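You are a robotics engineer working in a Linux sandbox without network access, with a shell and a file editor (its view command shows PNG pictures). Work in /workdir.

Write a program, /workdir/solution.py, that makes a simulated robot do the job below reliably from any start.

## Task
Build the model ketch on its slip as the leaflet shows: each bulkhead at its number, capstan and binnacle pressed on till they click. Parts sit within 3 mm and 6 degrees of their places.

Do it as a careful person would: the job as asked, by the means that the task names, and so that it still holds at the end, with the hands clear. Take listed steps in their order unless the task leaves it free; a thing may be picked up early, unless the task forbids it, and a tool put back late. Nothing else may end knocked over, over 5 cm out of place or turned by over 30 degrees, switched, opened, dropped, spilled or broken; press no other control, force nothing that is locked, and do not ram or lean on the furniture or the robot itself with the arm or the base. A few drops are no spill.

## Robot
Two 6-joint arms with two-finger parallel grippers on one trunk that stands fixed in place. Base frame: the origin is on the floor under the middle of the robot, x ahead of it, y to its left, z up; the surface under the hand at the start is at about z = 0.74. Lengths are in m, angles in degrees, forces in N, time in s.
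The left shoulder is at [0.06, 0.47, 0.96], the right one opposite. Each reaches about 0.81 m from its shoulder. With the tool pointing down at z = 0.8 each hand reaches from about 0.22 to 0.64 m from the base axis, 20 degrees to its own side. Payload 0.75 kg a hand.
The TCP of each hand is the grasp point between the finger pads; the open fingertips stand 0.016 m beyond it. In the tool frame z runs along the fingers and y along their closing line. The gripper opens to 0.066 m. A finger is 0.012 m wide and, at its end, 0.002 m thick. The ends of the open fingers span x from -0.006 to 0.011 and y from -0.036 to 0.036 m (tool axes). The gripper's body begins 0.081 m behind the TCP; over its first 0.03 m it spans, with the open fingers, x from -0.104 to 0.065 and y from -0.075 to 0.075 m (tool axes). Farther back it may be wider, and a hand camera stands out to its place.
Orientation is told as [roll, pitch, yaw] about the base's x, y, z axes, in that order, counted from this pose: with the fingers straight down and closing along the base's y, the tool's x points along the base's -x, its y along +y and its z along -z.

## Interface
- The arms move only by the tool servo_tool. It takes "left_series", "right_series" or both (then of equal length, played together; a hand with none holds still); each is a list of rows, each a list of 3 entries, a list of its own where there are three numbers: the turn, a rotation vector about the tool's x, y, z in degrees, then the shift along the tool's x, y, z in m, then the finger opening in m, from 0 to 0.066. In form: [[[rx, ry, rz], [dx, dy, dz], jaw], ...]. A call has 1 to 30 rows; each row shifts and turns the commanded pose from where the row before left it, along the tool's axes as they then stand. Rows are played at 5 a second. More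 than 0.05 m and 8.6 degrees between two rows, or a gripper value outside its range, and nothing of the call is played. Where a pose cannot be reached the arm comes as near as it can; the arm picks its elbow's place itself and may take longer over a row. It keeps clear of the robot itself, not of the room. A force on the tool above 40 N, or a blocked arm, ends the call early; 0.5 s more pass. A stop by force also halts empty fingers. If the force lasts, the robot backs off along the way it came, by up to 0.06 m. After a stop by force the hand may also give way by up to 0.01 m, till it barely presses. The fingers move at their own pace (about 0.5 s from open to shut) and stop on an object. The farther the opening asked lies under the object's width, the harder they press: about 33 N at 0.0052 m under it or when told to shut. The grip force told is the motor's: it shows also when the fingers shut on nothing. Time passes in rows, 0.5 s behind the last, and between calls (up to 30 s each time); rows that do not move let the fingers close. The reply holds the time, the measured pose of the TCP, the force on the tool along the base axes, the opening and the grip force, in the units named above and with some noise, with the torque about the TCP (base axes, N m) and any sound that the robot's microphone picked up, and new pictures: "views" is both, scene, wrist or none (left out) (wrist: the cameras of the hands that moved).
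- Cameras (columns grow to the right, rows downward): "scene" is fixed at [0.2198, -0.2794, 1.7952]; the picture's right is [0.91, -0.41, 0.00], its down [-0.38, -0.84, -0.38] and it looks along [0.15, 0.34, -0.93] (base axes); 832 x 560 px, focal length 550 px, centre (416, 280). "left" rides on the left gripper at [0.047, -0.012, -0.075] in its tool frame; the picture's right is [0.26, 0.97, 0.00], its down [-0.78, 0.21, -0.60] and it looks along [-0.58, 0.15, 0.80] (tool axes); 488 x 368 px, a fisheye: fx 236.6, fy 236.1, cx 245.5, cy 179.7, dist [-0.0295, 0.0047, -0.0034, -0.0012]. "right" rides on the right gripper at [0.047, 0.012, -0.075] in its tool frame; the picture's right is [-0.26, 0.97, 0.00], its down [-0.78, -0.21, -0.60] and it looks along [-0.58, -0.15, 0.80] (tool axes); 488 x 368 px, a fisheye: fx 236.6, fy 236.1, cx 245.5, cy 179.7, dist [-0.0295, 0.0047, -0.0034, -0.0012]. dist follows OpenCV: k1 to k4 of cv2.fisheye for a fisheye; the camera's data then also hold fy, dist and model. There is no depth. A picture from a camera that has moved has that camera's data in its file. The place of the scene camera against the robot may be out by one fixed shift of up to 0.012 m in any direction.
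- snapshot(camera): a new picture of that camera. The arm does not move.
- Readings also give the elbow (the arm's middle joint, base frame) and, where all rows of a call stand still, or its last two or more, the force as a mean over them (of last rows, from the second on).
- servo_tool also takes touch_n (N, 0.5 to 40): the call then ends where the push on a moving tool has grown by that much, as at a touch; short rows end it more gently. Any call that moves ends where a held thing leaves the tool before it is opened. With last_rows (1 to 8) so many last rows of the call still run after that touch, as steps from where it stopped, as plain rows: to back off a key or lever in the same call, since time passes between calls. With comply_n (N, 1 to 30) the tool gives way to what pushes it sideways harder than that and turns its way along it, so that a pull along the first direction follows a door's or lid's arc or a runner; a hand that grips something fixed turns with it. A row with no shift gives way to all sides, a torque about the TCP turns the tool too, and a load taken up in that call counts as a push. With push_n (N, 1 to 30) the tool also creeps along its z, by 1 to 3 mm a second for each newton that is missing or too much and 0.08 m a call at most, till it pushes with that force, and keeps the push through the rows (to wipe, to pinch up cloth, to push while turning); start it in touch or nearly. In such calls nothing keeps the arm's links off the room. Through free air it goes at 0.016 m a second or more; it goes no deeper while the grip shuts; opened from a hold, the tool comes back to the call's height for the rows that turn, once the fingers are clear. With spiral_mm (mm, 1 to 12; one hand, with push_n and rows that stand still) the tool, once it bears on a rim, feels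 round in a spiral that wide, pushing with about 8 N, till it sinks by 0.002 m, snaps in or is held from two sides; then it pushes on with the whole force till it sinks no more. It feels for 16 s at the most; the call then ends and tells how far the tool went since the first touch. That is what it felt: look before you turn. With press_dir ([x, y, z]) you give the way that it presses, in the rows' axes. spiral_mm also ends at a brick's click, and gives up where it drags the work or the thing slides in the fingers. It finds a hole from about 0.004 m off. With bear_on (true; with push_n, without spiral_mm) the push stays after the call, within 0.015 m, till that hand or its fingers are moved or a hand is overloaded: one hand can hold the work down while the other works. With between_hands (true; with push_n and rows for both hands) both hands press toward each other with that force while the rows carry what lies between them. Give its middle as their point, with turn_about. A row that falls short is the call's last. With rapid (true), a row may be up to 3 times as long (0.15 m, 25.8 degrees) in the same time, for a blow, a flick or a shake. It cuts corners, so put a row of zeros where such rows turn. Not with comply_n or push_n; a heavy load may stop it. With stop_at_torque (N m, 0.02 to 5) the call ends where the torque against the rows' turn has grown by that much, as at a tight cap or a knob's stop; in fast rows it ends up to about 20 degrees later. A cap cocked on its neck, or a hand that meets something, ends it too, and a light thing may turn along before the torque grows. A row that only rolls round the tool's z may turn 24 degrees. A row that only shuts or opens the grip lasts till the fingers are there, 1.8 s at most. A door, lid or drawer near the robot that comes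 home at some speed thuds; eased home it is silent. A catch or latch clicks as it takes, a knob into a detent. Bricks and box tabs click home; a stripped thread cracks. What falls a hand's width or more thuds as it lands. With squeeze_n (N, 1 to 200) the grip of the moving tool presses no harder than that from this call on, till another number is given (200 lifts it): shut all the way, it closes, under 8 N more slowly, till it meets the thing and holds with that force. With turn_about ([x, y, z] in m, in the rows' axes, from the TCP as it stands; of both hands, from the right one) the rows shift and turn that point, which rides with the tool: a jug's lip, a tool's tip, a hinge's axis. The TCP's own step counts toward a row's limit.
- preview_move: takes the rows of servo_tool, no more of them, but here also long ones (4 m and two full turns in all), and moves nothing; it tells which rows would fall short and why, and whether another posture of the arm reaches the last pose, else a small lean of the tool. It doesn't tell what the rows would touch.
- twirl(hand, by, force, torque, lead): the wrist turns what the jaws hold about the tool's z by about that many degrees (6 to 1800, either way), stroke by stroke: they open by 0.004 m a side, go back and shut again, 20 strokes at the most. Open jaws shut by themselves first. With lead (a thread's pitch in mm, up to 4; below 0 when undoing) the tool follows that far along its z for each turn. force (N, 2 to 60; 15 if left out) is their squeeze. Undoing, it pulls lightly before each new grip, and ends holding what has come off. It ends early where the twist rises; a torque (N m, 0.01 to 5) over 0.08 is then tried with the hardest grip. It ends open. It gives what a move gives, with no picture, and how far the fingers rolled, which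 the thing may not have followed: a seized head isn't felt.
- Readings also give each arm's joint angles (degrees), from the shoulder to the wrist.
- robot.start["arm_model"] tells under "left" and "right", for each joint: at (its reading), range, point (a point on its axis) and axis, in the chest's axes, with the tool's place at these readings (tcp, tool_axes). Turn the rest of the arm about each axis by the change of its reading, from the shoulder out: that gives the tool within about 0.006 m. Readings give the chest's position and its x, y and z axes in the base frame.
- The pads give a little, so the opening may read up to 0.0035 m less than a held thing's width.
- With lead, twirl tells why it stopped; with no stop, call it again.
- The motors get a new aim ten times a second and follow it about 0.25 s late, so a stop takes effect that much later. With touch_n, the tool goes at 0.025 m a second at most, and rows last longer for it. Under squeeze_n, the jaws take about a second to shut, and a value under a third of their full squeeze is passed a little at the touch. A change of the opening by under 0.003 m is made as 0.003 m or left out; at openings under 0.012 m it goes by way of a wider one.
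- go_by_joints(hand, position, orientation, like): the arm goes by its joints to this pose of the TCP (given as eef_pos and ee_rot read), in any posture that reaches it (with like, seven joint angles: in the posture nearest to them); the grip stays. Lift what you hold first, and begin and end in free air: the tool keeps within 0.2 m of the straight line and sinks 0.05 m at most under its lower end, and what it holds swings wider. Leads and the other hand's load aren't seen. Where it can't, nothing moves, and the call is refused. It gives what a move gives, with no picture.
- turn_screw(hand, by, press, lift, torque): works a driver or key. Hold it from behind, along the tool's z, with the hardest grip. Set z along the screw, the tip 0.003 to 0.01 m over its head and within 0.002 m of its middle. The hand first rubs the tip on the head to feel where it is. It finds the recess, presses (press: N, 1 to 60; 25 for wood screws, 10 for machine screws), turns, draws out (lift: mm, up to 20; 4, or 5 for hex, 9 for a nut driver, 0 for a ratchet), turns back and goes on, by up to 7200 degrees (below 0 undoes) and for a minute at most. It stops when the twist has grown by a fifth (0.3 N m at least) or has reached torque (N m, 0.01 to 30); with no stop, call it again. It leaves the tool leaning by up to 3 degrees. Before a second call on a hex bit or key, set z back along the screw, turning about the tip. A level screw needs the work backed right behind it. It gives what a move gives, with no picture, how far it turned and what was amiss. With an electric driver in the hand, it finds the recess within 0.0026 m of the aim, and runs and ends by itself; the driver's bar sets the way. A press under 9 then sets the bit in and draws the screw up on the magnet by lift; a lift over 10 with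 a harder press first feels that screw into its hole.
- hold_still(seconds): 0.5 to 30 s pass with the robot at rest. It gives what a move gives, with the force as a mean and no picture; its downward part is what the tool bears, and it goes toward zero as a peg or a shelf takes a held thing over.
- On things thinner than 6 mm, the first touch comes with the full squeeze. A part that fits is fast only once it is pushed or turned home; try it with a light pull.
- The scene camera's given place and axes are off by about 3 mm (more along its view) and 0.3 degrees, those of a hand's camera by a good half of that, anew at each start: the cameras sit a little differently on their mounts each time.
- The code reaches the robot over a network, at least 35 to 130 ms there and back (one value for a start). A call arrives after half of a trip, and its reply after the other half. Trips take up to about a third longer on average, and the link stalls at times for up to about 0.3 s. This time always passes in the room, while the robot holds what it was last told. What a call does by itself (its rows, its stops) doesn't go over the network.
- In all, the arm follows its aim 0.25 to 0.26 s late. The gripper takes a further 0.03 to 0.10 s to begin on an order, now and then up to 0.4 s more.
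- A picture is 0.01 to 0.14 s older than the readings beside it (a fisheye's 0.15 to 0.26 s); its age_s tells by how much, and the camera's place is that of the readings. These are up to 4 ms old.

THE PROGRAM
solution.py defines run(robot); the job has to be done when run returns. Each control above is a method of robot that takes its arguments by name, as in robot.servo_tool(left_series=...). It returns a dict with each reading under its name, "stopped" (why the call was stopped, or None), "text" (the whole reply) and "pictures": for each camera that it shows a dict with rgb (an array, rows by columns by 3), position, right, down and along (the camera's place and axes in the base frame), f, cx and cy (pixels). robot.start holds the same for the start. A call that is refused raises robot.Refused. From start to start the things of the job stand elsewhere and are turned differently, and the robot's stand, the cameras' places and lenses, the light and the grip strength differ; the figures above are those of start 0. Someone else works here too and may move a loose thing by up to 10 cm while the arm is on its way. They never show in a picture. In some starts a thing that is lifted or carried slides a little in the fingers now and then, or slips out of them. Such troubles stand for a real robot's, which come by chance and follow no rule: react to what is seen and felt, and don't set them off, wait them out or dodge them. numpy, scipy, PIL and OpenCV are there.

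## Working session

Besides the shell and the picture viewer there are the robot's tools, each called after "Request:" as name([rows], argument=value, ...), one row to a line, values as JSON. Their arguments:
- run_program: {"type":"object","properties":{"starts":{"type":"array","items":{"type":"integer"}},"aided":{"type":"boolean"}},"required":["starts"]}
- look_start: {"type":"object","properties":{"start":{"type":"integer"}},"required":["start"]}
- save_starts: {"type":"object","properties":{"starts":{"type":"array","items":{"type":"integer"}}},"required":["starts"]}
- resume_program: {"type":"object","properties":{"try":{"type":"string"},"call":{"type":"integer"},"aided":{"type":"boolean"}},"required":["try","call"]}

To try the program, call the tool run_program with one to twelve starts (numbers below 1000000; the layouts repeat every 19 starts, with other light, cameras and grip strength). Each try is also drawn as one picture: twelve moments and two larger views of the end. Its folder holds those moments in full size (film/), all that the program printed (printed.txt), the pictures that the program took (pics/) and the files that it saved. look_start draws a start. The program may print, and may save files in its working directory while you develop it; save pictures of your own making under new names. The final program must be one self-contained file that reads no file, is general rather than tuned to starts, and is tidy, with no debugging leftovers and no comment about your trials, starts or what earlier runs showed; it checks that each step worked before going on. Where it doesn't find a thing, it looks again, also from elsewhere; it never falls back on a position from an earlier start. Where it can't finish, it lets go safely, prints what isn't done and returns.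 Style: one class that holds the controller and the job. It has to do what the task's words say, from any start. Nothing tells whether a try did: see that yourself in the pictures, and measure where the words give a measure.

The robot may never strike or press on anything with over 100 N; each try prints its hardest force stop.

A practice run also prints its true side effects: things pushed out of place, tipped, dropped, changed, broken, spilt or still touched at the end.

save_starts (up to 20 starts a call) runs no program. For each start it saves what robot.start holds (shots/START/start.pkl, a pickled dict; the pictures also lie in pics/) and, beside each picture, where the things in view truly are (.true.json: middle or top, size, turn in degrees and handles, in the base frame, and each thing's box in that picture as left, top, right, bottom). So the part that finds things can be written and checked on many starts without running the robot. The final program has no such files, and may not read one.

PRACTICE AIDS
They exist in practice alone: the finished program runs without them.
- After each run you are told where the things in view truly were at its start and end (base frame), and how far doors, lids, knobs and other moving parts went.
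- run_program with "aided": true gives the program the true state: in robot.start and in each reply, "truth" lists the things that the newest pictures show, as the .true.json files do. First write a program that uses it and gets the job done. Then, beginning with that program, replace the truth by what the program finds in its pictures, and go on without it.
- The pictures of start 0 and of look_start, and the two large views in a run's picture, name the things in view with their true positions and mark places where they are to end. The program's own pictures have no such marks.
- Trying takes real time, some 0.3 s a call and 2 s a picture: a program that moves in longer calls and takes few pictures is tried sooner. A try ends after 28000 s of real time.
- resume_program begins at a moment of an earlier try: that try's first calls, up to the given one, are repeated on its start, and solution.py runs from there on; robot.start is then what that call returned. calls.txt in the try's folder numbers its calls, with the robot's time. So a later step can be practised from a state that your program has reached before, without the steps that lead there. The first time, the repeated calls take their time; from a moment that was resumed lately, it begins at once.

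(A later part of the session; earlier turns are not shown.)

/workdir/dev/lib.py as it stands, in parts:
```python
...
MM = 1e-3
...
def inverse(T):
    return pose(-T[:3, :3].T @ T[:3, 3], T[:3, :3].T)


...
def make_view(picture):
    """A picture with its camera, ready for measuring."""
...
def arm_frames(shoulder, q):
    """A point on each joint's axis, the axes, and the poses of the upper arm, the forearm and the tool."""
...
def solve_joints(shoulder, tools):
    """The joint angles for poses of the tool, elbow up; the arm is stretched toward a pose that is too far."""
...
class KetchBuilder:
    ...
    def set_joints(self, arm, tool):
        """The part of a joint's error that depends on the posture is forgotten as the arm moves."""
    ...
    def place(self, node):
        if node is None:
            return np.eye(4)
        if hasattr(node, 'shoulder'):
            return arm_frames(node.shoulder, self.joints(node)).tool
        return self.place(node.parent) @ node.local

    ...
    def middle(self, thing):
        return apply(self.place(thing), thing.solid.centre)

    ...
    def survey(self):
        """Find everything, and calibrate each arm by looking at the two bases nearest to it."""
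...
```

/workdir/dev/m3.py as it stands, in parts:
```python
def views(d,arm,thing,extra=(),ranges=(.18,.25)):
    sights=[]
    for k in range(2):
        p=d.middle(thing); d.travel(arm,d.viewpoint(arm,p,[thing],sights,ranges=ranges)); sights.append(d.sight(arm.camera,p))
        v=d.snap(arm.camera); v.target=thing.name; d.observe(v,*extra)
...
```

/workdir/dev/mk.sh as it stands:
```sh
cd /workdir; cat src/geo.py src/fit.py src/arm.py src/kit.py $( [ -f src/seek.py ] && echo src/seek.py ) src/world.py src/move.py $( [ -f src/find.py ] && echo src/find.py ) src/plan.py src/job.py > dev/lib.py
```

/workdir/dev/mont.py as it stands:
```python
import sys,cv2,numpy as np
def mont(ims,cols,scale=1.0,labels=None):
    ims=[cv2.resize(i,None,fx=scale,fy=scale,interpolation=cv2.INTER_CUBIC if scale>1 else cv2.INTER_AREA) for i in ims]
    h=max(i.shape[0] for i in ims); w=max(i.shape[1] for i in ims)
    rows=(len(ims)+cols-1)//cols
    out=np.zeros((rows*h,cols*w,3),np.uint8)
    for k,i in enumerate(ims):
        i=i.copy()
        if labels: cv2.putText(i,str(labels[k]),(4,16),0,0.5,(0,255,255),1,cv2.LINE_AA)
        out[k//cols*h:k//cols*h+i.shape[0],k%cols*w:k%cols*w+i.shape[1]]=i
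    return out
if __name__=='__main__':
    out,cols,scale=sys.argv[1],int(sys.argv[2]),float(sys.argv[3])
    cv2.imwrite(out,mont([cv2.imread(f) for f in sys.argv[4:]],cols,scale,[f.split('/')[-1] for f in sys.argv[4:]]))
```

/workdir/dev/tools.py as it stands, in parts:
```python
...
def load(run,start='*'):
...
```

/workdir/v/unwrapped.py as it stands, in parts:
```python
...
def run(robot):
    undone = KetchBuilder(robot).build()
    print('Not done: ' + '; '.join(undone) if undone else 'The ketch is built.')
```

```bash
cd /workdir; ls runs/054_start408/pics | grep png | sort -n | awk -F_ '$1>620' | tr '\n' ' '; echo; awk '$1>640' runs/054_start408/calls.txt | awk '{printf "%s:%s:%s ", $1,$2,substr($4,1,2)}'
```

```text
626_right.png 627_left.png 629_left.png 645_right.png 646_left.png 655_right.png 656_left.png 665_right.png 666_left.png 680_right.png 681_left.png 683_right.png 696_left.png 697_right.png 705_left.png 706_right.png 720_left.png 721_right.png 724_right.png 726_right.png 729_right.png 740_right.png 741_left.png 747_right.png 748_left.png 750_left.png 766_right.png 767_left.png 772_right.png 773_left.png 778_left.png 790_left.png 794_right.png 806_right.png 
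641:1130.3:se 642:1136.7:se 643:1137.9:se 644:1138.0:sn 645:1138.2:sn 646:1142.5:se 647:1143.4:se 648:1144.2:se 649:1145.1:se 650:1145.9:se 651:1146.8:se 652:1147.6:se 653:1147.8:sn 654:1147.9:sn 655:1150.0:se 656:1150.9:se 657:1151.8:se 658:1152.6:se 659:1153.4:se 660:1154.3:se 661:1155.2:se 662:1156.2:se 663:1157.2:se 664:1158.1:se 665:1159.3:se 666:1161.8:se 667:1162.0:sn 668:1162.1:sn 669:1167.9:se 670:1169.1:se 671:1169.2:sn 672:1173.8:se 673:1174.0:sn 674:1182.9:se 675:1186.2:se 676:1186.3:sn 677:1189.1:se 678:1190.0:se 679:1190.8:se 680:1191.7:se 681:1192.5:se 682:1194.3:se 683:1195.3:se 684:1198.6:se 685:1207.2:se 686:1211.0:se 687:1211.2:sn 688:1211.3:sn 689:1216.2:go 690:1220.6:se 691:1221.4:go 692:1224.6:se 693:1224.7:sn 694:1224.9:sn 695:1228.7:se 696:1228.8:sn 697:1230.9:se 698:1232.2:se 699:1233.4:se 700:1234.7:se 701:1236.0:se 702:1237.2:se 703:1238.5:se 704:1239.9:se 705:1241.0:se 706:1243.4:se 707:1246.4:go 708:1249.2:se 709:1250.0:go 710:1252.6:se 711:1253.8:se 712:1254.0:sn 713:1254.2:sn 714:1259.3:go 715:1264.1:se 716:1265.0:go 717:1267.9:se 718:1268.0:sn 719:1268.2:sn 720:1278.3:go 721:1285.1:se 722:1286.8:se 723:1286.9:sn 724:1289.5:se 725:1290.8:se 726:1292.0:se 727:1293.3:se 728:1294.5:se 729:1295.8:se 730:1302.4:se 731:1305.7:se 732:1306.9:se 733:1309.4:se 734:1310.8:se 735:1311.0:sn 736:1312.9:go 737:1317.5:se 738:1318.7:se 739:1318.9:sn 740:1321.5:se 741:1322.7:se 742:1324.0:se 743:1325.2:se 744:1326.5:se 745:1327.7:se 746:1334.4:se 747:1340.5:se 748:1341.7:se 749:1344.2:se 750:1345.7:se 751:1345.8:sn 752:1353.0:se 753:1358.2:se 
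```

View /workdir/runs/054_start408/film.png

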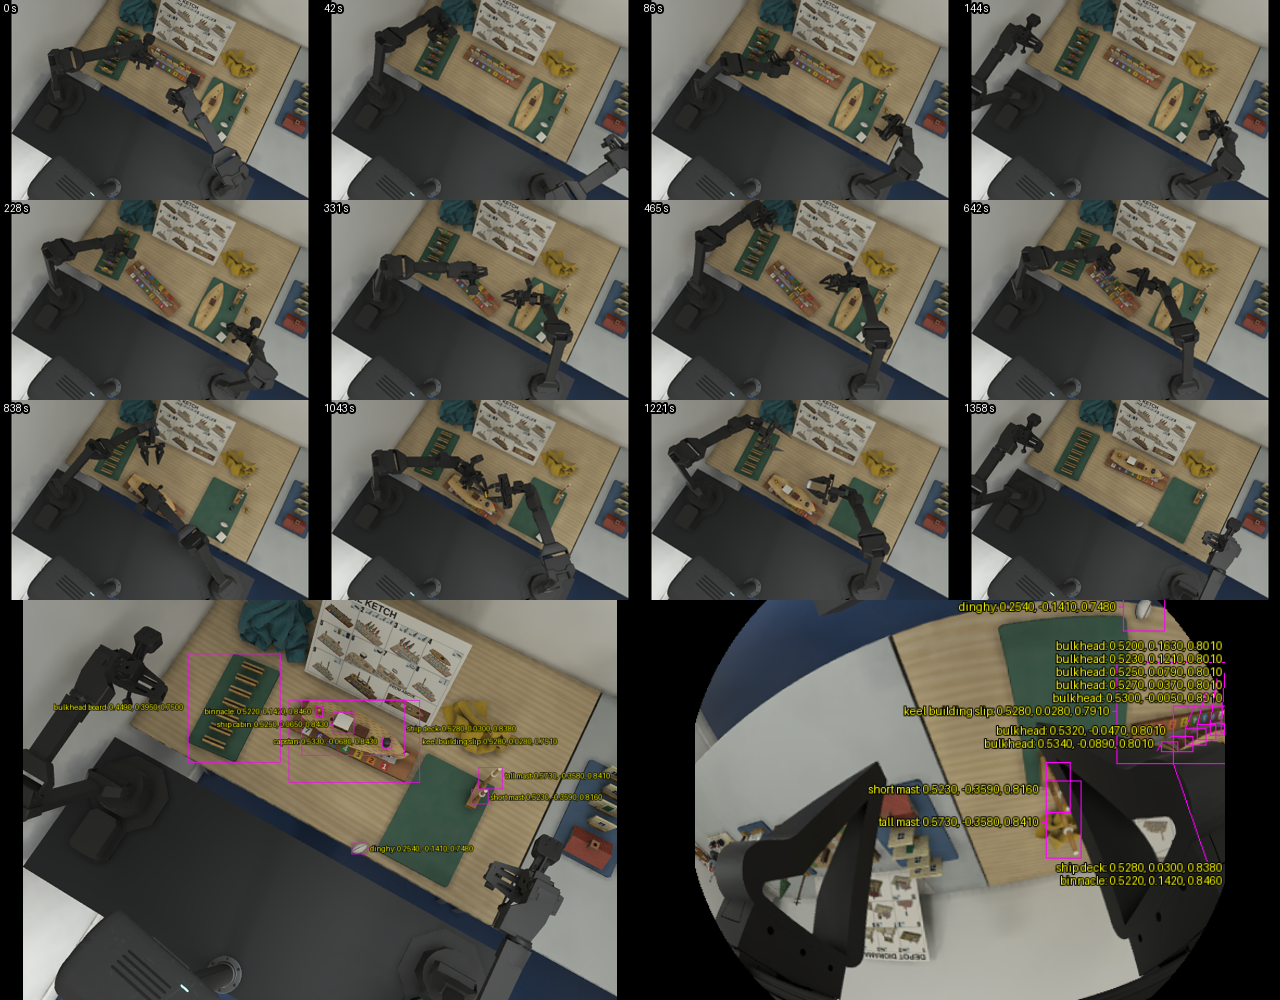

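```bash
cd /workdir && python3 - <<'EOF'
import cv2,numpy as np,json
ns='726_right 729_right 740_right 741_left 747_right 748_left 750_left 766_right 767_left 772_right 773_left 778_left'.split()
t=[]
for n in ns:
    im=cv2.imread(f'runs/054_start408/pics/{n}.png'); d=json.load(open(f'runs/054_start408/pics/{n}.json'))
    im=np.clip(im.astype(float)*150/np.percentile(im,75),0,255).astype(np.uint8)
    print(n,np.round(d['position'],3),np.round(d['along'],2))
    cv2.putText(im,n,(5,358),0,0.6,(0,255,255),2); t.append(im)
cv2.imwrite('v/a.png',np.vstack([np.hstack(t[k:k+3]) for k in range(0,12,3)]))
EOF
```

```text
726_right [ 0.276 -0.321  0.866] [ 0.8  -0.41 -0.45]
729_right [ 0.404 -0.372  0.899] [-0.45  0.19 -0.87]
740_right [ 0.398 -0.034  1.075] [ 0.64  0.77 -0.01]
741_left [0.437 0.234 1.16 ] [ 0.07 -0.65 -0.76]
747_right [ 0.388 -0.086  1.05 ] [-0.38  0.67 -0.63]
748_left [0.328 0.118 1.158] [ 0.46 -0.4  -0.79]
750_left [0.321 0.081 1.127] [ 0.46 -0.4  -0.79]
766_right [ 0.341 -0.05   1.022] [-0.69  0.59 -0.43]
767_left [0.327 0.172 1.111] [ 0.05 -0.55 -0.84]
772_right [ 0.36  -0.132  1.084] [ 0.38  0.83 -0.41]
773_left [0.405 0.158 1.094] [-0.23 -0.79 -0.58]
778_left [0.339 0.344 0.865] [ 0.01 -0.98 -0.21]
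```

View /workdir/v/a.png

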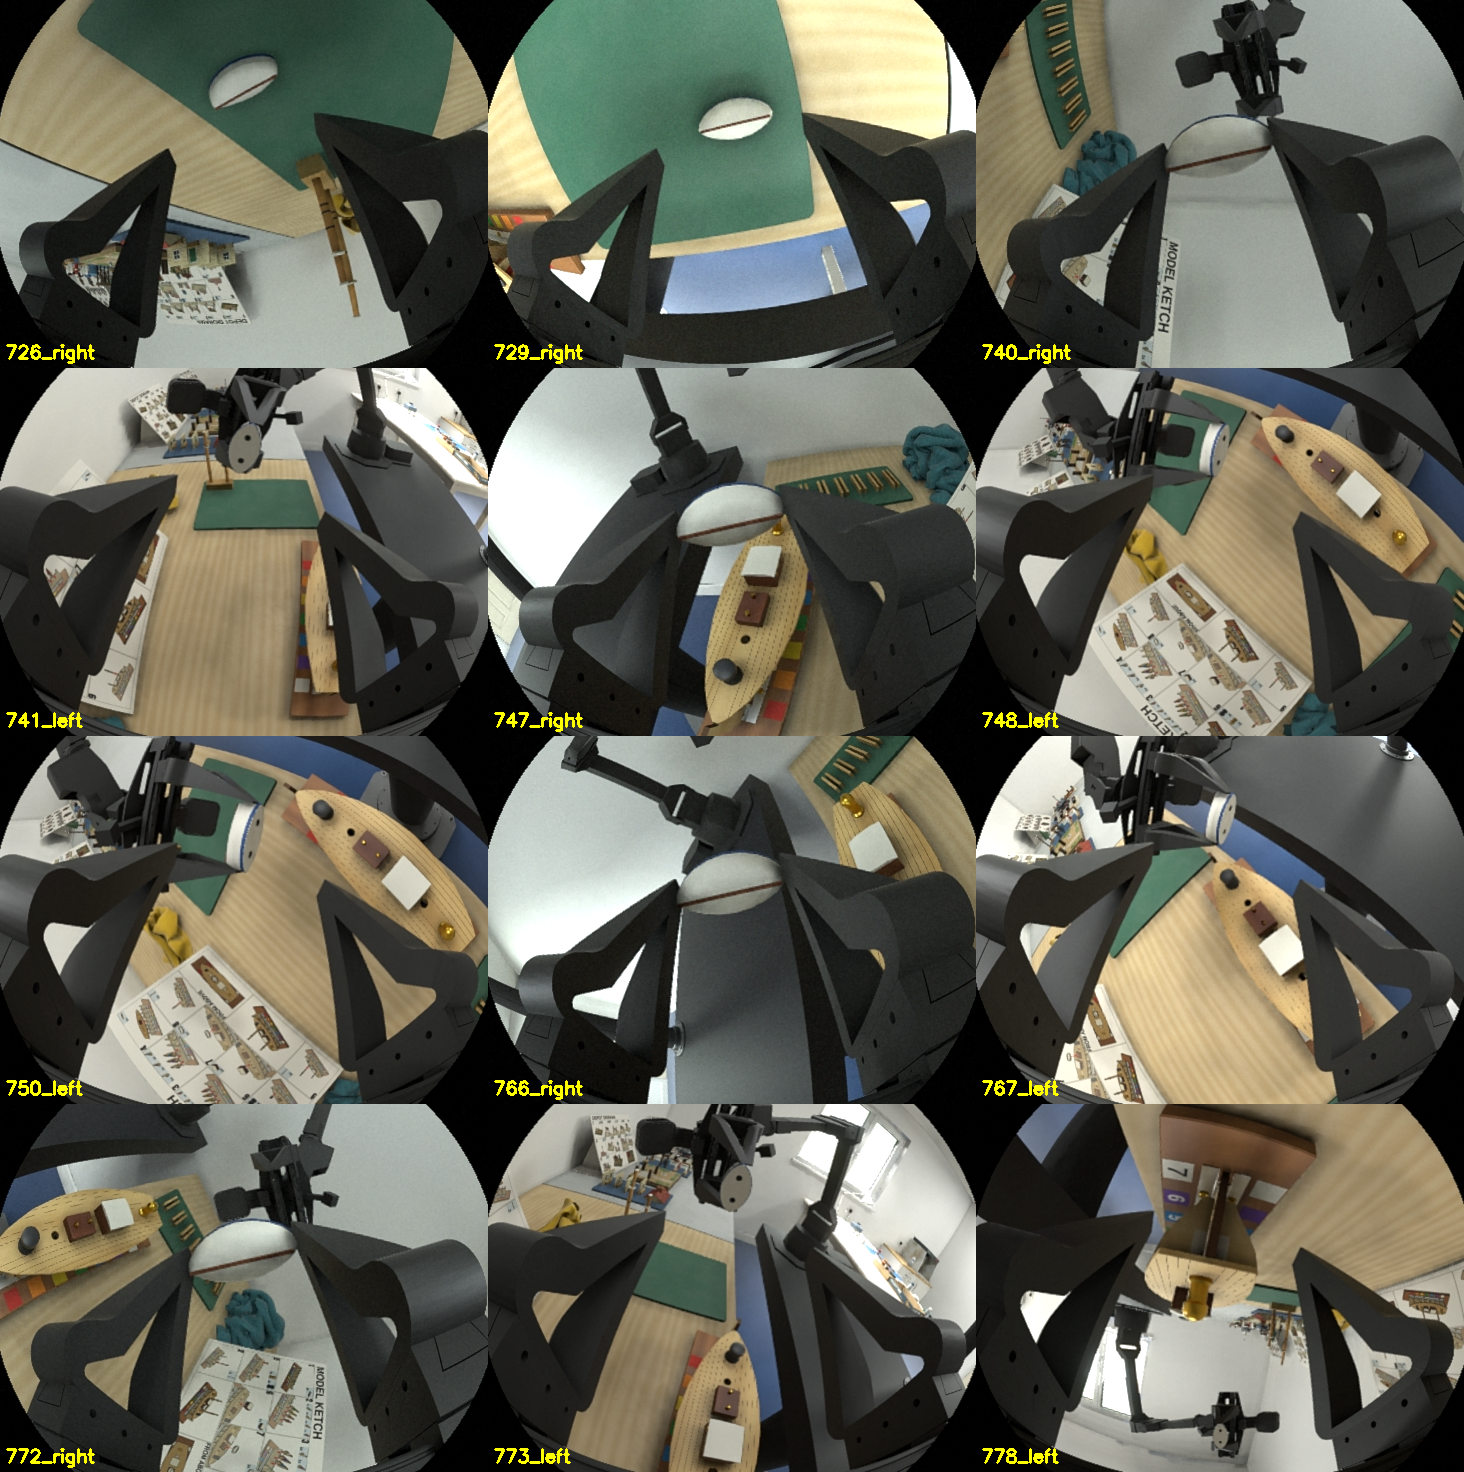

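```bash
cd /workdir && cat dev/use.sh dev/m11.py dev/harness.py dev/tools.py; cat dev/c56.py
```

```text
cd /workdir; sh dev/mk.sh; cat dev/lib.py dev/harness.py dev/$1.py > solution.py; python3 -m pyflakes solution.py 2>/dev/null | head; python3 -c "import ast;ast.parse(open('solution.py').read())"
def run(robot):
    d=Dev(robot)
    try:
        ok=d.persist(d.bench, lambda _: all(arm.calibrated for arm in d.arms.values()), lambda _: d.survey(), 14)
        d.overview()
        E={t.name:(d.middle(t)-d.robot.T[t.name]['centre'])/MM for t in [d.slip,d.rack,d.board]+d.parts if t.name in d.robot.T}
        d.note('ERRORS',' '.join('%s=%.0f'%(n.replace('bulkhead ','b'),np.linalg.norm(e)) for n,e in E.items()))
        d.note('LOST',[t.name for t in d.things.values() if t.lost],'unseen',[t.name for t in d.parts if t.name not in E])
        M=d.rack.stock; k,j=linear_sum_assignment(M,maximize=True); B=d.board.stock
        d.note('STOCK',''.join(map(str,np.argsort(j)+1)),'min %.2f margin %.2f masts %.2f %.2f'%(M[k,j].min(),np.min([M[a,b]-np.delete(M[:,b],a).max() for a,b in zip(k,j)]),B[0,0]+B[1,1]-B[0,1]-B[1,0],min(B[0,0],B[1,1])))
    except Exception: d.note(traceback.format_exc())
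    d.save(); print('\n'*3000)


import pickle, time, traceback, resource
np.set_printoptions(precision=1, suppress=True, linewidth=200)
WID={50:1,80:2,98:3,106:4,102:5,90:6,70:7}
def tkey(t):
    n=t['name']
    if n=='bulkhead': return 'bulkhead %d'%WID[round(t['size'][1]*1000)]
    return {'keel building slip':'slip','ship deck':'deck','ship cabin':'cabin','bulkhead board':'rack','ship fittings board':'board','ketch leaflet':'leaflet'}.get(n,n)
class Spy:
    def __init__(s,robot): s.r=robot; s.start=robot.start; s.Refused=robot.Refused; s.n=0; s.T={}; s.eat(robot.start); s.dev=None
    def eat(s,rep):
        for t in rep.get('truth',None) or []: s.T[tkey(t)]=t
    def __getattr__(s,name):
        f=getattr(s.r,name)
        def call(**kw):
            rep=f(**kw); s.n+=1; s.eat(rep)
            extra=[l for l in rep['text'].split('\n') if l and not l.startswith(('left_','right_','chest','time_s')) and 'joints allow' not in l and not l.startswith('stops so far')] if name!='snapshot' else []
            if extra or rep.get('stopped'): s.dev.note('REPLY',name,rep.get('stopped'),extra)
            return rep
        return call
class Dev(KetchBuilder):
    def __init__(s,robot):
        s.f=open('log.txt','w'); s.g=open('steps.txt','w'); s.shots=[]; s.t0=time.time(); spy=Spy(robot); spy.dev=s
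        if RESUME:
            s.task=None; s.troubled=False; s.robot=spy; s.troubles=RuntimeError,LookupError,ValueError,robot.Refused; spy.n,st=pickle.load(open(RESUME,'rb')); vars(s).update(st)
            for n,k in make_kit().items():
                vars(s.things[n]).update(k)
                for f in('pressed','snags','picks','share'): vars(s.things[n]).setdefault(f,0)
        else: super().__init__(spy)
    def note(s,*a,file=None):
        print('[%d]'%s.robot.n,*['%.2f'%x if isinstance(x,float) else x for x in a],file=file or s.f,flush=True)
        if not file: s.note(*a,file=s.g)
    def snap(s,camera):
        v=super().snap(camera); v.n=s.robot.n; v.fits={}
        v.truth=dict(s.robot.T); s.shots.append(dict(n=v.n,cam=camera.name,view=v))
        if len(s.shots)>4: x=s.shots[-5]; x['view']=Record(**{k:w for k,w in vars(x['view']).items() if k not in('smooth','screens','camera','maps','tones','free')})
        return v
    def measure(s,view,thing,*a,**k):
        before=s.place(thing)
        fit=super().measure(view,thing,*a,**k); d=difference(fit.pose,before)
        s.note('   see',view.camera.name,thing.name,'%.2f/%d'%(fit.share,fit.count),'ok' if fit.good else 'BAD','%.1fmm %.1fdeg'%(np.linalg.norm(d[:3])/MM,np.linalg.norm(d[3:])/DEG),file=s.g)
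        if hasattr(view,'fits'):
            view.fits[thing.name]=(fit.pose,fit.share,fit.count); view.poses={t.name:s.place(t) for t in s.known()}
            view.hands={n:(a.width,s.place(a),a.held and a.held.name) for n,a in s.arms.items()}; view.pose=s.place(view.camera)
        return fit
    def step_down(s,arm,node,goal,step,*a,**k):
        super().step_down(arm,node,goal,step,*a,**k); d=difference(s.place(node),goal)
        s.note('      step',d[:3]/MM,d[3:]/DEG,'lag %.1f'%(s.lag(arm)/MM),'F',s.reply[arm.name+'_wrist_force'],'w %.1f'%(arm.width/MM),file=s.g)
    def taus(s,arm):
        fr=arm_frames(arm.shoulder,arm.q); F=np.array(s.reply[arm.name+'_wrist_force']); M=np.array(s.reply[arm.name+'_wrist_torque'])
        return np.cross(fr.axes,fr.tool[:3,3]-fr.points)@F+fr.axes@M
    def play(s,arm,aims,*a,**k):
        try: super().play(arm,aims,*a,**k)
        finally:
            if VERBOSE: s.note('        play',len(aims),'q',' '.join('%.2f'%x for x in arm.q/DEG),'lead',' '.join('%.2f'%x for x in (solve_joints(arm.shoulder,arm.aim)-arm.q)/DEG),'tau',' '.join('%.2f'%x for x in s.taus(arm)),file=s.g)
    def press(s,arm,tool,force):
        super().press(arm,tool,force); d=difference(s.place(arm),tool)
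        s.note('      press',d[:3]/MM,d[3:]/DEG,'lag %.1f'%(s.lag(arm)/MM),'F',s.reply[arm.name+'_wrist_force'],'w %.1f'%(arm.width/MM),file=s.g)
    def travel(s,arm,goal,*a):
        s.note('travel',arm.name,brief(goal),file=s.g)
        try: super().travel(arm,goal,*a)
        except RuntimeError as e:
            if 'no free' in str(e): s.stuck=(arm.name,goal); s.checkpoint('stuck%d'%s.robot.n)
            raise
    def true_err(s,thing):
        t=s.robot.T.get(thing.name)
        return '' if t is None else ((s.middle(thing)-t['centre'])/MM).round(1)
    def find(s,thing,*a):
        t=time.process_time(); super().find(thing,*a); s.note('found',thing.name,brief(s.place(thing)),s.true_err(thing),'%.0fs'%(time.process_time()-t))
    def feel_in(s,arm,part,goal):
        n=s.robot.n; r=super().feel_in(arm,part,goal); d=difference(s.place(part),goal); s.note('feel',r,s.robot.n-n,d[:3]/MM,'q3 %.0f'%(arm.q[2]/DEG)); return r
    def mount(s,part):
        if s.seated(part): return True
        s.checkpoint(part.name); ok=super().mount(part)
        m=s.misfit(part); s.note('MOUNTED' if ok else 'FAILED',part.name,m[:3]/MM,m[3:]/DEG,'sim %.0f cpu %.0f rss %d'%(s.reply['time_s'],time.process_time(),resource.getrusage(0).ru_maxrss//1024)); return ok
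    def persist(s,thing,done,step,*a):
        def f(t):
            try: step(t)
            except Exception as e: s.note('TROUBLE',repr(e)); raise
        return super().persist(thing,done,f,*a)
    def survey(s):
        super().survey(); s.note('SURVEY sim %.0f'%s.reply['time_s'],[a.errors[0]/DEG for a in s.arms.values()]); s.checkpoint('survey')
    def review(s,parts):
        n=s.robot.n; super().review(parts); s.note('review',s.robot.n-n,[p.name for p in parts if not s.seated(p)]); s.checkpoint('review%d'%s.robot.n)
    def bring_home(s,base):
        s.note('home',base.name,(difference(s.place(base),base.home)*(1e3,1e3,1,1,1,1/DEG))[[0,1,5]],s.true_err(base)); super().bring_home(base)
    def checkpoint(s,tag):
        st={k:v for k,v in vars(s).items() if k not in('robot','f','g','shots','t0','troubles')}; st['reply']={k:v for k,v in s.reply.items() if k!='pictures'}
        pickle.dump((s.robot.n,st),open('cp_%s.pkl'%tag.replace(' ',''),'wb')); s.note('== checkpoint',tag)
    def save(s):
        out=[]
        for x in s.shots:
            v=x['view']; out.append({k:getattr(v,k) for k in vars(v) if k not in('smooth','screens','camera','maps','tones','free')}|dict(cam=x['cam']))
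        pickle.dump(out,open('shots.pkl','wb')); pickle.dump(s.robot.T,open('truth.pkl','wb')); s.note('calls',s.robot.n,'pictures',len(out),'sim %.0f'%s.reply['time_s'],'real %.0f'%(time.time()-s.t0),'cpu %.0f'%time.process_time(),'rss',resource.getrusage(0).ru_maxrss//1024)
    def from_truth(s):
        for a in s.arms.values(): s.rest(a)
        v=s.snap(s.scene); T=s.robot.T
        flat=((2*MM,2*MM,.3*MM),(.1*DEG,.1*DEG,1*DEG))
        fp=lambda t,z,dy=0: flat_pose(*t['centre'][:2],z,(t['yaw']+dy)*DEG)
        s.put(s.slip,None,fp(T['slip'],TABLE),*flat); s.put(s.rack,None,fp(T['bulkhead 5'],TABLE),*flat)
        s.put(s.board,None,fp(T['deck'],TABLE)@pose((.002,-.048,0)),*flat)
        for k,n in enumerate([3,6,1,5,7,2,4]): s.put(s.things['bulkhead %d'%n],s.rack,pose((RACK_PLACES[k]*MM,0,MAT*MM)),(.3*MM,1*MM,.2*MM),(.3*DEG,.5*DEG,.3*DEG))
        s.put(s.things['deck'],None,fp(T['deck'],.748)@pose((.003,0,0)),*flat)
        for n in('short mast','tall mast','cabin','dinghy','capstan','binnacle'):
            t=T[n]; P=fp(t,t['foot_top_z'][0])
            if n=='binnacle' and t['tilt']>60: P=pose(t['centre'],turn(X*90*DEG))@pose((0,0,-.016))
            s.put(s.things[n],None,P,(1.5*MM,1.5*MM,.5*MM),(.5*DEG,.5*DEG,2*DEG))
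        s.put(s.bench,None,flat_pose(*(s.place(s.board)[:2,3]+(.187,.333)),TABLE,0),(.02,.02,.3*MM),(.05*DEG,.05*DEG,1*DEG))
        for b in(s.slip,s.rack,s.board,s.bench): s.measure(v,b,.3)
def brief(x):
    if isinstance(x,Record): return getattr(x,'name','rec')
    if isinstance(x,np.ndarray): return '(%.3f %.3f %.3f y%.0f t%.0f)'%(*x[:3,3],yaw_of(x)/DEG,np.arccos(min(abs(x[2,2]),1))/DEG) if x.shape==(4,4) else 'arr'
    if isinstance(x,(tuple,list)): return '['+' '.join(map(brief,x[:4]))+']' if not(x and isinstance(x[0],list)) else 'list'
    return '%.2f'%x if isinstance(x,float) else 'fn' if callable(x) else str(x)
def traced(name,short):
    def f(s,*a,**k):
        t=time.process_time(); n=s.robot.n
        if not name.startswith('plan'): s.note(name,*map(brief,a),file=None if short else s.g)
        r=getattr(KetchBuilder,name)(s,*a,**k)
        if name.startswith('plan'): s.note(name,*map(brief,a),'->',brief(r),'%.1fs'%(time.process_time()-t),file=None if short else s.g)
        return r
    if hasattr(KetchBuilder,name): setattr(Dev,name,f)
for n in('plan_carry','plan_pick','plan_clearing','plan_stand','plan_relay','plan_tow','drag','put_down','examine','verify','hand_over','plan_detour','press_on','plan_press','set_aside'): traced(n,True)
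for n in('take','fit','look','overview','close_in','see_held','push_home','let_go','check_seat','withdraw','plan_fit','recover'): traced(n,False)
RESUME=None
VERBOSE=False
def run(robot):
    d=Dev(robot)
    try: main(d)
    except Exception: d.note(traceback.format_exc())
    d.save(); print('\n'*3000)
import sys,pickle,json,time
sys.path[:0]=['/workdir/src','/workdir/dev']
from lib import *
from mont import mont

np.set_printoptions(precision=3,suppress=True,linewidth=170)
def rectify(view,T,u,v,level,axes=(X,Y,Z),res=5,grid=10):
    """T: object pose in camera frame; u,v ranges in mm; v runs upward"""
    uu,vv=np.meshgrid(np.arange(u[0],u[1],1/res),np.arange(v[1],v[0],-1/res))
    P=(uu[...,None]*axes[0]+vv[...,None]*axes[1]+level*axes[2])*MM
    px=project(view,apply(T,P)).astype(np.float32)
    im=cv2.remap(view.rgb[:,:,::-1],px,None,cv2.INTER_CUBIC)
    return im
def gridify(im,u,v,res,grid=10):
    im=np.ascontiguousarray(im.astype(np.uint8));o=im.copy()
    for a in range(int(np.ceil(u[0]/grid))*grid,int(u[1]),grid):
        x=int(round((a-u[0])*res));cv2.line(o,(x,0),(x,im.shape[0]),(255,255,0),1)
    for a in range(int(np.ceil(v[0]/grid))*grid,int(v[1]),grid):
        y=int(round((v[1]-a)*res));cv2.line(o,(0,y),(im.shape[1],y),(255,255,0),1)
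    im=cv2.addWeighted(im,.7,o,.3,0)
    for a in range(int(np.ceil(u[0]/grid))*grid,int(u[1]),grid):
        cv2.putText(im,str(a),(int((a-u[0])*res)+1,12),0,.38,(255,0,255),1,cv2.LINE_AA)
    for a in range(int(np.ceil(v[0]/grid))*grid,int(v[1]),grid):
        cv2.putText(im,str(a),(1,int((v[1]-a)*res)-1),0,.38,(255,0,255),1,cv2.LINE_AA)
    return im
def overlay(view,items,scale=2,crop=None,spacing=3.0):
    im=cv2.resize(view.rgb[:,:,::-1],None,fx=scale,fy=scale,interpolation=cv2.INTER_CUBIC)
    for k,(sh,T) in enumerate(items):
        e=edge_points(view,sh,T,[o for j,o in enumerate(items) if j!=k],spacing=spacing,apart=0)
        for p in e.pixels:
            cv2.circle(im,tuple(((p+.5)*scale*16-8).astype(int)),16,[(0,255,0),(255,0,255),(255,255,0),(0,0,255)][k%4],-1,cv2.LINE_AA,4)
    if crop is not None:
        x0,y0,x1,y1=[int(c*scale) for c in crop]; im=im[max(y0,0):y1,max(x0,0):x1]
    return im
def bundle(make,par,obs,free,iters=4,reach=2,verbose=True,spacing=3.0,fixpose=False):
    """obs: list of Record(view,pose[,others]); make(par)->shape; per-view free pose; shared shape parameters"""
    for it in range(iters):
        sh=make(par);alt=[make({**par,k:par[k]+0.02}) for k in free]
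        H=np.eye(len(free))/3.0**2;g=np.zeros(len(free));back=[];res=[]
        for o in obs:
            v=o.view;T=o.pose
            e=edge_points(v,sh,T,getattr(o,'others',()),spacing,apart=min(3.0,1.1*spacing))
            if len(e.points)<8: back.append(None);continue
            off,w=find_edges(v,e.pixels,e.normal,reach);w=w/(1+(off/(0.25*reach))**2)**2
            seen=apply(T,e.points);Jp=edge_rows(v,T,e.points,e.normal);G=Jp[:,:3]
            pt=lambda s:s.a[e.edge]+e.share[:,None]*(s.b-s.a)[e.edge]
            Js=np.stack([np.sum(((pt(a)-e.points)@T[:3,:3].T)*G,1)/0.02 for a in alt],1) if free else np.zeros((len(w),0))
            A=Jp.T@(Jp*w[:,None])+np.diag([1e4]*3+[1e2]*3)*(1e9 if fixpose else 1);B=Jp.T@(Js*w[:,None]);b=Jp.T@(w*off)
            if hasattr(o,'prior'): W=np.diag(.5**2/o.sigma**2);A=A+W;b=b+W@difference(o.prior,T)
            Ai=np.linalg.inv(A);H+=Js.T@(Js*w[:,None])-B.T@Ai@B;g+=Js.T@(w*off)-B.T@Ai@b;back.append((Ai,B,b));res.append(off[w>0.1])
        d=np.linalg.solve(H,g)
        for k,x in zip(free,d): par[k]+=x
        for o,bk in zip(obs,back):
            if bk: o.pose=nudged(o.pose,bk[0]@(bk[2]-bk[1]@d))
    res=np.concatenate(res)
    if verbose: print('rms %.3f n %d'%(res.std(),len(res)),' '.join('%s=%.2f(%.2f)'%(k,par[k],s*.3) for k,s in zip(free,np.sqrt(np.diag(np.linalg.inv(H))))))
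    return par
# finger mask from the per-pixel maximum over many pictures
def still_mask(S):
    m=np.percentile(np.array([s['pic']['rgb'].max(2) for s in S]),85,axis=0)<105
    return m
from kin import rpy,fk,ik,qread
def finger_screen(w):
    ps=[]
    for s in(-1,1):
        for pts in ([(x,y,h) for h,xs,ys in((-21,(-4,8),(-1,3)),(0,(-12,11),(0,11)),(30,(-26,17),(2,27)),(48,(-31,19),(3,31))) for x in xs for y in ys],
                    [(x,y,h) for h,xs in((29,(10,18)),(38,(10,28)),(50,(10,28)),(58,(10,23))) for x in xs for y in(3,31)],
                    [(x,y,h) for x in(-28,23) for y in(4,32) for h in(46,80)]):
            ps.append(screen([(x,s*(y+w/2/MM),-h) for x,y,h in pts]))
    ps.append(screen([(x,y,-h) for x in(-38,25) for y in(-76,76) for h in(69,100)]))
    return join(*ps)
def hand_view(s):
    v=make_view(s['pic']);h=s['cam'];r=s['rep']
    v.tool=inverse(v.pose)@pose(r[h+'_eef_pos'],rpy(*r[h+'_ee_rot']));v.w=r[h+'_width']
    v.screens=[(finger_screen(v.w),v.tool)]
    return v
def show_mask(v):
    px=np.stack(np.meshgrid(np.arange(488),np.arange(368)),-1).reshape(-1,2)
    sh,T=v.screens[0];B=inverse(T)
    m=hidden(sh,B[:3,3],apply(B,pixel_rays(v,px)*.5)).reshape(368,488)
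    im=v.rgb[:,:,::-1].copy();im[m&(cv2.erode(m.astype(np.uint8),np.ones((3,3)))==0)]=(0,255,0);return im
CAL={('005_start7','left'):([1.94,-0.824,0.262,-4.808,0.376,2.711],[0.92,0.256,1.525,0.176,0.021,0.124])}
def calibrated(run,s):
    v=hand_view(s);h=s['cam'];d=pickle.load(open(f'/workdir/runs/{run}/log.pkl','rb'))[0][1];am=d['arm_model'][h]
    M=inverse(pose(np.array(am['tcp'])+[0,0,.96],np.array(am['tool_axes'])))@make_view(d['pictures'][h]).told
    t=v.told@inverse(M);v.q=ik(h,t[:3,3],t[:3,:3]);v.M=M
    if (run,h) in CAL:
        o,m=map(np.array,CAL[run,h]);v.pose=pose(*fk(h,v.q+o*DEG))@nudged(M,np.r_[m[:3]*MM,m[3:]*DEG])
    return v
class Replay:
    def __init__(s,run): s.start=pickle.load(open(f'/workdir/runs/{run}/log.pkl','rb'))[0][1]
def replay_view(K,s):
    K.read(s['rep']);cam=K.scene if s['cam']=='scene' else K.arms[s['cam']].camera
    v=K.take_view(cam,s['pic']);K.set_screens(v);return v
KIT=None
def load(run,start='*'):
    import glob
    global KIT
    KIT=KIT or make_kit()
    out=[]
    for s in pickle.load(open(glob.glob(f'/workdir/runs/{run:03d}_start{start}')[0]+'/shots.pkl','rb')):
        v=Record(**s); v.smooth=cv2.GaussianBlur(v.rgb.astype(np.float32),(0,0),.6)
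        v.maps={}
        if run<=15 and hasattr(v,'poses'): v.poses={k:v.pose@T for k,T in v.poses.items()}; v.hands={k:(w,v.pose@T,h) for k,(w,T,h) in v.hands.items()}
        v.screens=[(hand_screen(round(w,3),n==v.cam),T) for n,(w,T,_) in getattr(v,'hands',{}).items()]; out.append(v)
    return out
def show(v,names,size=200,scale=3,dots=True,centre=None):
    items=[(KIT[n]['shape'],v.poses[n]) for n in names if n in v.poses]
    n=centre or names[0]; c=project(v,apply(v.poses[n],KIT[n]['solid'].centre)); h,w=v.rgb.shape[:2]
    x0=int(np.clip(c[0]-size/2,0,w-size)); y0=int(np.clip(c[1]-size/2,0,h-size))
    im=overlay(v,items if dots else [],scale,(x0,y0,x0+size,y0+size)).copy(); cv2.putText(im,f'{v.n} {v.cam}',(4,14),0,.5,(0,255,255),1,cv2.LINE_AA); return im
def grid(ims,cols,path):
    h=max(i.shape[0] for i in ims); w=max(i.shape[1] for i in ims); rows=-(-len(ims)//cols); o=np.zeros((rows*h,cols*w,3),np.uint8)
    for k,i in enumerate(ims): o[k//cols*h:k//cols*h+i.shape[0],k%cols*w:k%cols*w+i.shape[1]]=i
    cv2.imwrite(path,o)
def restore(path):
    K=KetchBuilder.__new__(KetchBuilder); n,st=pickle.load(open(path,'rb')); vars(K).update(st)
    for nm,k in make_kit().items():
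        vars(K.things[nm]).update(k)
        for f in('pressed','snags','picks','share'): vars(K.things[nm]).setdefault(f,0)
    for b in(K.slip,K.rack): vars(b).setdefault('home',K.place(b))
    return K
import sys,glob,re
for d in sorted(glob.glob(f'/workdir/runs/{sys.argv[1]}_start*')):
    t=open(d+'/log.txt').read(); g=lambda k:(re.findall(r'\] '+k+' (.*)',t) or [''])[-1]
    E={n:int(e) for n,e in re.findall(r'([a-z0-9 ]+?)=(\d+)',g('ERRORS'))}
    print(d.split('_start')[1],g('STOCK'),'| x%d'%t.count('examine'),'n'+g('calls').split()[0],'max',max(E.values(),default=None),{n.strip():e for n,e in E.items() if e>11} or '',g('LOST').replace("[] unseen []",''),re.findall(r'TROUBLE (.*)|(Traceback)',t) or '')
```

Request:
save_starts(starts=[408])

```text
shots/408: start.pkl, pics/000_scene.true.json, pics/000_right.true.json, pics/000_left.true.json
```

```bash
cd /workdir && ls runs/054_start408/pics | sort -n | head -70 | tr '\n' ' '; cat runs/054_start408/pics/729_right.json; cat runs/054_start408/pics/0*scene.json | head -40 | tr -d '\n' | cut -c1-600
```

```text
000_left.json 000_left.png 000_right.json 000_right.png 000_scene.json 000_scene.png 007_scene.json 007_scene.png 010_left.json 010_left.png 014_left.json 014_left.png 017_left.json 017_left.png 020_left.json 020_left.png 024_right.json 024_right.png 027_right.json 027_right.png 030_right.json 030_right.png 034_right.json 034_right.png 037_right.json 037_right.png 040_right.json 040_right.png 042_right.json 042_right.png 046_right.json 046_right.png 051_scene.json 051_scene.png 054_right.json 054_right.png 058_right.json 058_right.png 061_right.json 061_right.png 065_right.json 065_right.png 067_right.json 067_right.png 070_right.json 070_right.png 072_right.json 072_right.png 076_right.json 076_right.png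 079_left.json 079_left.png 092_left.json 092_left.png 095_left.json 095_left.png 107_right.json 107_right.png 108_left.json 108_left.png 118_right.json 118_right.png 119_left.json 119_left.png 144_right.json 144_right.png 145_left.json 145_left.png 151_left.json 151_left.png {"position": [0.4037, -0.3716, 0.8988], "right": [-0.3007, -0.952, -0.0563], "down": [-0.8431, 0.2377, 0.4824], "along": [-0.4459, 0.1926, -0.8741], "f": 236.6, "cx": 245.5, "cy": 179.7, "fy": 236.1, "dist": [-0.0295, 0.0047, -0.0034, -0.0012], "model": "fisheye", "age_s": 0.24}{"position": [-0.0079, -0.1648, 2.1801], "right": [0.4942, -0.8694, 0.0], "down": [-0.841, -0.478, -0.2533], "along": [0.2202, 0.1252, -0.9674], "f": 724.9, "cx": 416.0, "cy": 280.0, "age_s": 0.036}{"position": [-0.0079, -0.1648, 2.1801], "right": [0.4942, -0.8694, 0.0], "down": [-0.841, -0.478, -0.2533], "along": [0.2202, 0.1252, -0.9674], "f": 724.9, "cx": 416.0, "cy": 280.0, "age_s": 0.044}{"position": [-0.0079, -0.1648, 2.1801], "right": [0.4942, -0.8694, 0.0], "down": [-0.841, -0.478, -0.2533], "along": [0.2202, 0.1252, -0.9674], "f": 724.9, "cx": 416.0, "cy": 280.0, "age_s": 0.045}
```

```bash
cd /workdir/dev && cat > replay.py <<'EOF'
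"""Offline replay of a run's survey from its saved pictures (needs shots/START/start.pkl)."""
import sys, glob, os, json, pickle
from tools import *
def picture(f):
    d=json.load(open(f)); d['rgb']=cv2.imread(f[:-5]+'.png')[:,:,::-1].copy(); return d
class Offline(KetchBuilder):
    def __init__(s,run):
        start=pickle.load(open('/workdir/shots/%s/start.pkl'%run.split('start')[1],'rb'))
        s.files=sorted(glob.glob(f'/workdir/runs/{run}/pics/*.json'),key=lambda f:int(os.path.basename(f).split('_')[0]))[3:]
        super().__init__(Record(start=start,Refused=KeyError))
        s.mounts={n:a.camera.local.copy() for n,a in s.arms.items()}; s.views=[]; s.loud=True
    def travel(s,arm,goal,jaw=None):
        q=goal if goal.ndim==1 else solve_joints(arm.shoulder,goal)
        s.set_joints(arm,arm_frames(arm.shoulder,q-arm.errors.sum(0)).tool)
    def snap(s,camera):
        f=s.files.pop(0); assert camera.name in os.path.basename(f),(f,camera.name)
        v=make_view(picture(f)); v.camera=camera; v.n=int(os.path.basename(f).split('_')[0]); v.cam=camera.name
        if camera.arm:
            before=s.place(camera); s.set_joints(camera.arm,v.told@inverse(s.mounts[camera.name]))
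            if s.loud: print('   snap',v.n,camera.name,'off plan %.0f mm'%(np.linalg.norm(s.place(camera)[:3,3]-before[:3,3])/MM))
        s.views.append(v); return v
    def measure(s,view,thing,*a):
        fit=super().measure(view,thing,*a)
        if s.loud and thing.host: print('      see',thing.name,'%.2f/%d'%(fit.share,fit.count),fit.good)
        return fit
    def examine(s,first,part,key,T):
        ok=super().examine(first,part,key,T); print('examine',part.name,ok,s.middle(part),'z axis',s.place(part)[:3,2]); return ok
EOF
cat > c90.py <<'EOF'
from replay import *
import lib
K=Offline('054_start408')
old=lib.any_attitude; calls=[]
def spy(views,thing,key,point,others):
    fit=old(views,thing,key,point,others); print('  any_attitude',thing.name,'share %.2f merit %.2f score %.2f'%(fit.share,fit.merit,fit.score),point)
    if thing.name=='dinghy': pickle.dump((views,thing.name,point,others,fit),open('/workdir/v/d408.pkl','wb'))
    return fit
lib.any_attitude=spy
try: K.survey()
except AssertionError as e: print(e)
for p in K.parts[7:]: print(p.name,K.middle(p),K.place(p)[:3,2],p.lost)
K.robot=None; K.troubles=None; pickle.dump(K,open('/workdir/v/k408.pkl','wb'))
EOF
sh mk.sh; time python3 c90.py
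```

```text
      see deck 0.97/114 True
   snap 10 left off plan 1 mm
   snap 14 left off plan 2 mm
   snap 17 left off plan 2 mm
   snap 20 left off plan 2 mm
   snap 24 right off plan 1 mm
   snap 27 right off plan 3 mm
   snap 30 right off plan 2 mm
   snap 34 right off plan 2 mm
   snap 37 right off plan 2 mm
   snap 40 right off plan 1 mm
  any_attitude capstan share 0.16 merit 0.15 score 0.03 [ 0.391 -0.414  0.803]
examine capstan False [ 0.412 -0.406  0.785] z axis [-0.026  1.     0.   ]
   snap 42 right off plan 2 mm
   snap 46 right off plan 2 mm
  any_attitude capstan share 0.18 merit 0.16 score 0.05 [ 0.437 -0.406  0.743]
examine capstan False [ 0.419 -0.4    0.743] z axis [ 0. -0. -1.]
   snap 54 right off plan 2 mm
   snap 58 right off plan 1 mm
  any_attitude capstan share 0.56 merit 0.53 score 0.77 [ 0.468 -0.356  0.764]
      see capstan 0.85/103 True
examine capstan True [ 0.469 -0.356  0.762] z axis [ 0.003 -0.009  1.   ]
   snap 61 right off plan 3 mm
   snap 65 right off plan 2 mm
  any_attitude binnacle share 0.64 merit 0.60 score 0.87 [ 0.499 -0.44   0.749]
      see binnacle 0.75/82 True
examine binnacle True [ 0.502 -0.438  0.748] z axis [-0.9   -0.435  0.028]
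   snap 67 right off plan 21 mm
   snap 70 right off plan 238 mm
  any_attitude cabin share 0.79 merit 0.76 score 0.55 [ 0.292 -0.373  0.77 ]
      see cabin 0.76/148 True
examine cabin True [ 0.292 -0.374  0.761] z axis [ 0.003 -0.022  1.   ]
   snap 72 right off plan 17 mm
   snap 76 right off plan 96 mm
  any_attitude dinghy share 0.87 merit 0.84 score 0.78 [ 0.363 -0.36   0.755]
      see dinghy 0.96/98 True
examine dinghy True [ 0.364 -0.361  0.757] z axis [-0.024 -0.003  1.   ]
deck [ 0.43  -0.244  0.758] [ 0.013 -0.001  1.   ] False
capstan [ 0.47  -0.356  0.762] [ 0.003 -0.009  1.   ] False
binnacle [ 0.502 -0.438  0.748] [-0.9   -0.435  0.028] False
cabin [ 0.292 -0.374  0.761] [ 0.003 -0.022  1.   ] False
dinghy [ 0.364 -0.361  0.757] [-0.024 -0.003  1.   ] False
short mast [ 0.516 -0.361  0.817] [-0.001 -0.001  1.   ] False
tall mast [ 0.566 -0.36   0.842] [-0.001 -0.001  1.   ] False
real	0m45.149s
user	0m43.107s
sys	0m1.989s
```

```bash
cd /workdir && grep -A14 "checkpoint dinghy" runs/052_start389/log.txt | cut -c1-170; grep -h "drag slip" runs/052_start389/log.txt; python3 - <<'EOF'
import cv2,numpy as np,json
ns='067_right 070_right 072_right 076_right 724_right 726_right'.split()
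t=[]
for n in ns:
    im=cv2.imread(f'runs/054_start408/pics/{n}.png'); d=json.load(open(f'runs/054_start408/pics/{n}.json'))
    im=np.clip(im.astype(float)*150/np.percentile(im,75),0,255).astype(np.uint8)
    cv2.putText(im,n,(5,358),0,0.6,(0,255,255),2); t.append(im)
cv2.imwrite('v/a.png',np.vstack([np.hstack(t[k:k+3]) for k in range(0,6,3)]))
EOF
```

```text
[707] == checkpoint dinghy
[707] plan_carry dinghy -> [[right 1 7] 1.21] 0.2s
[739] feel True 5 [-0.2 -0.9  1.2] q3 67
[748] MOUNTED dinghy [-0.1  0.2  0.6] [0.1 0.1 0.2] sim 1154 cpu 168 rss 418
[748] == checkpoint short mast
[748] plan_carry short mast -> [[right 6 42] 1.74] 0.9s
[793] feel True 11 [ 0.9  0.4 23.3] q3 65
[804] MOUNTED short mast [ 0.1 -0.2  0. ] [ 0.3 -0.  -0. ] sim 1245 cpu 189 rss 418
[804] == checkpoint tall mast
[804] plan_carry tall mast -> [[right 11 44] 1.12] 0.3s
[839] feel True 6 [ 0.2  0.2 22.1] q3 101
[852] MOUNTED tall mast [-0.  -0.2  0.6] [ 0.2 -0.  -0. ] sim 1336 cpu 207 rss 418
[859] review 7 []
[859] == checkpoint review859
[859] home slip [-229.1    8.1   -4.1] [-5.5 -1.2 -0.1]
[42] drag slip (0.353 0.091 0.740 y-108 t0)
[433] drag slip (0.297 0.053 0.740 y-93 t0)
```

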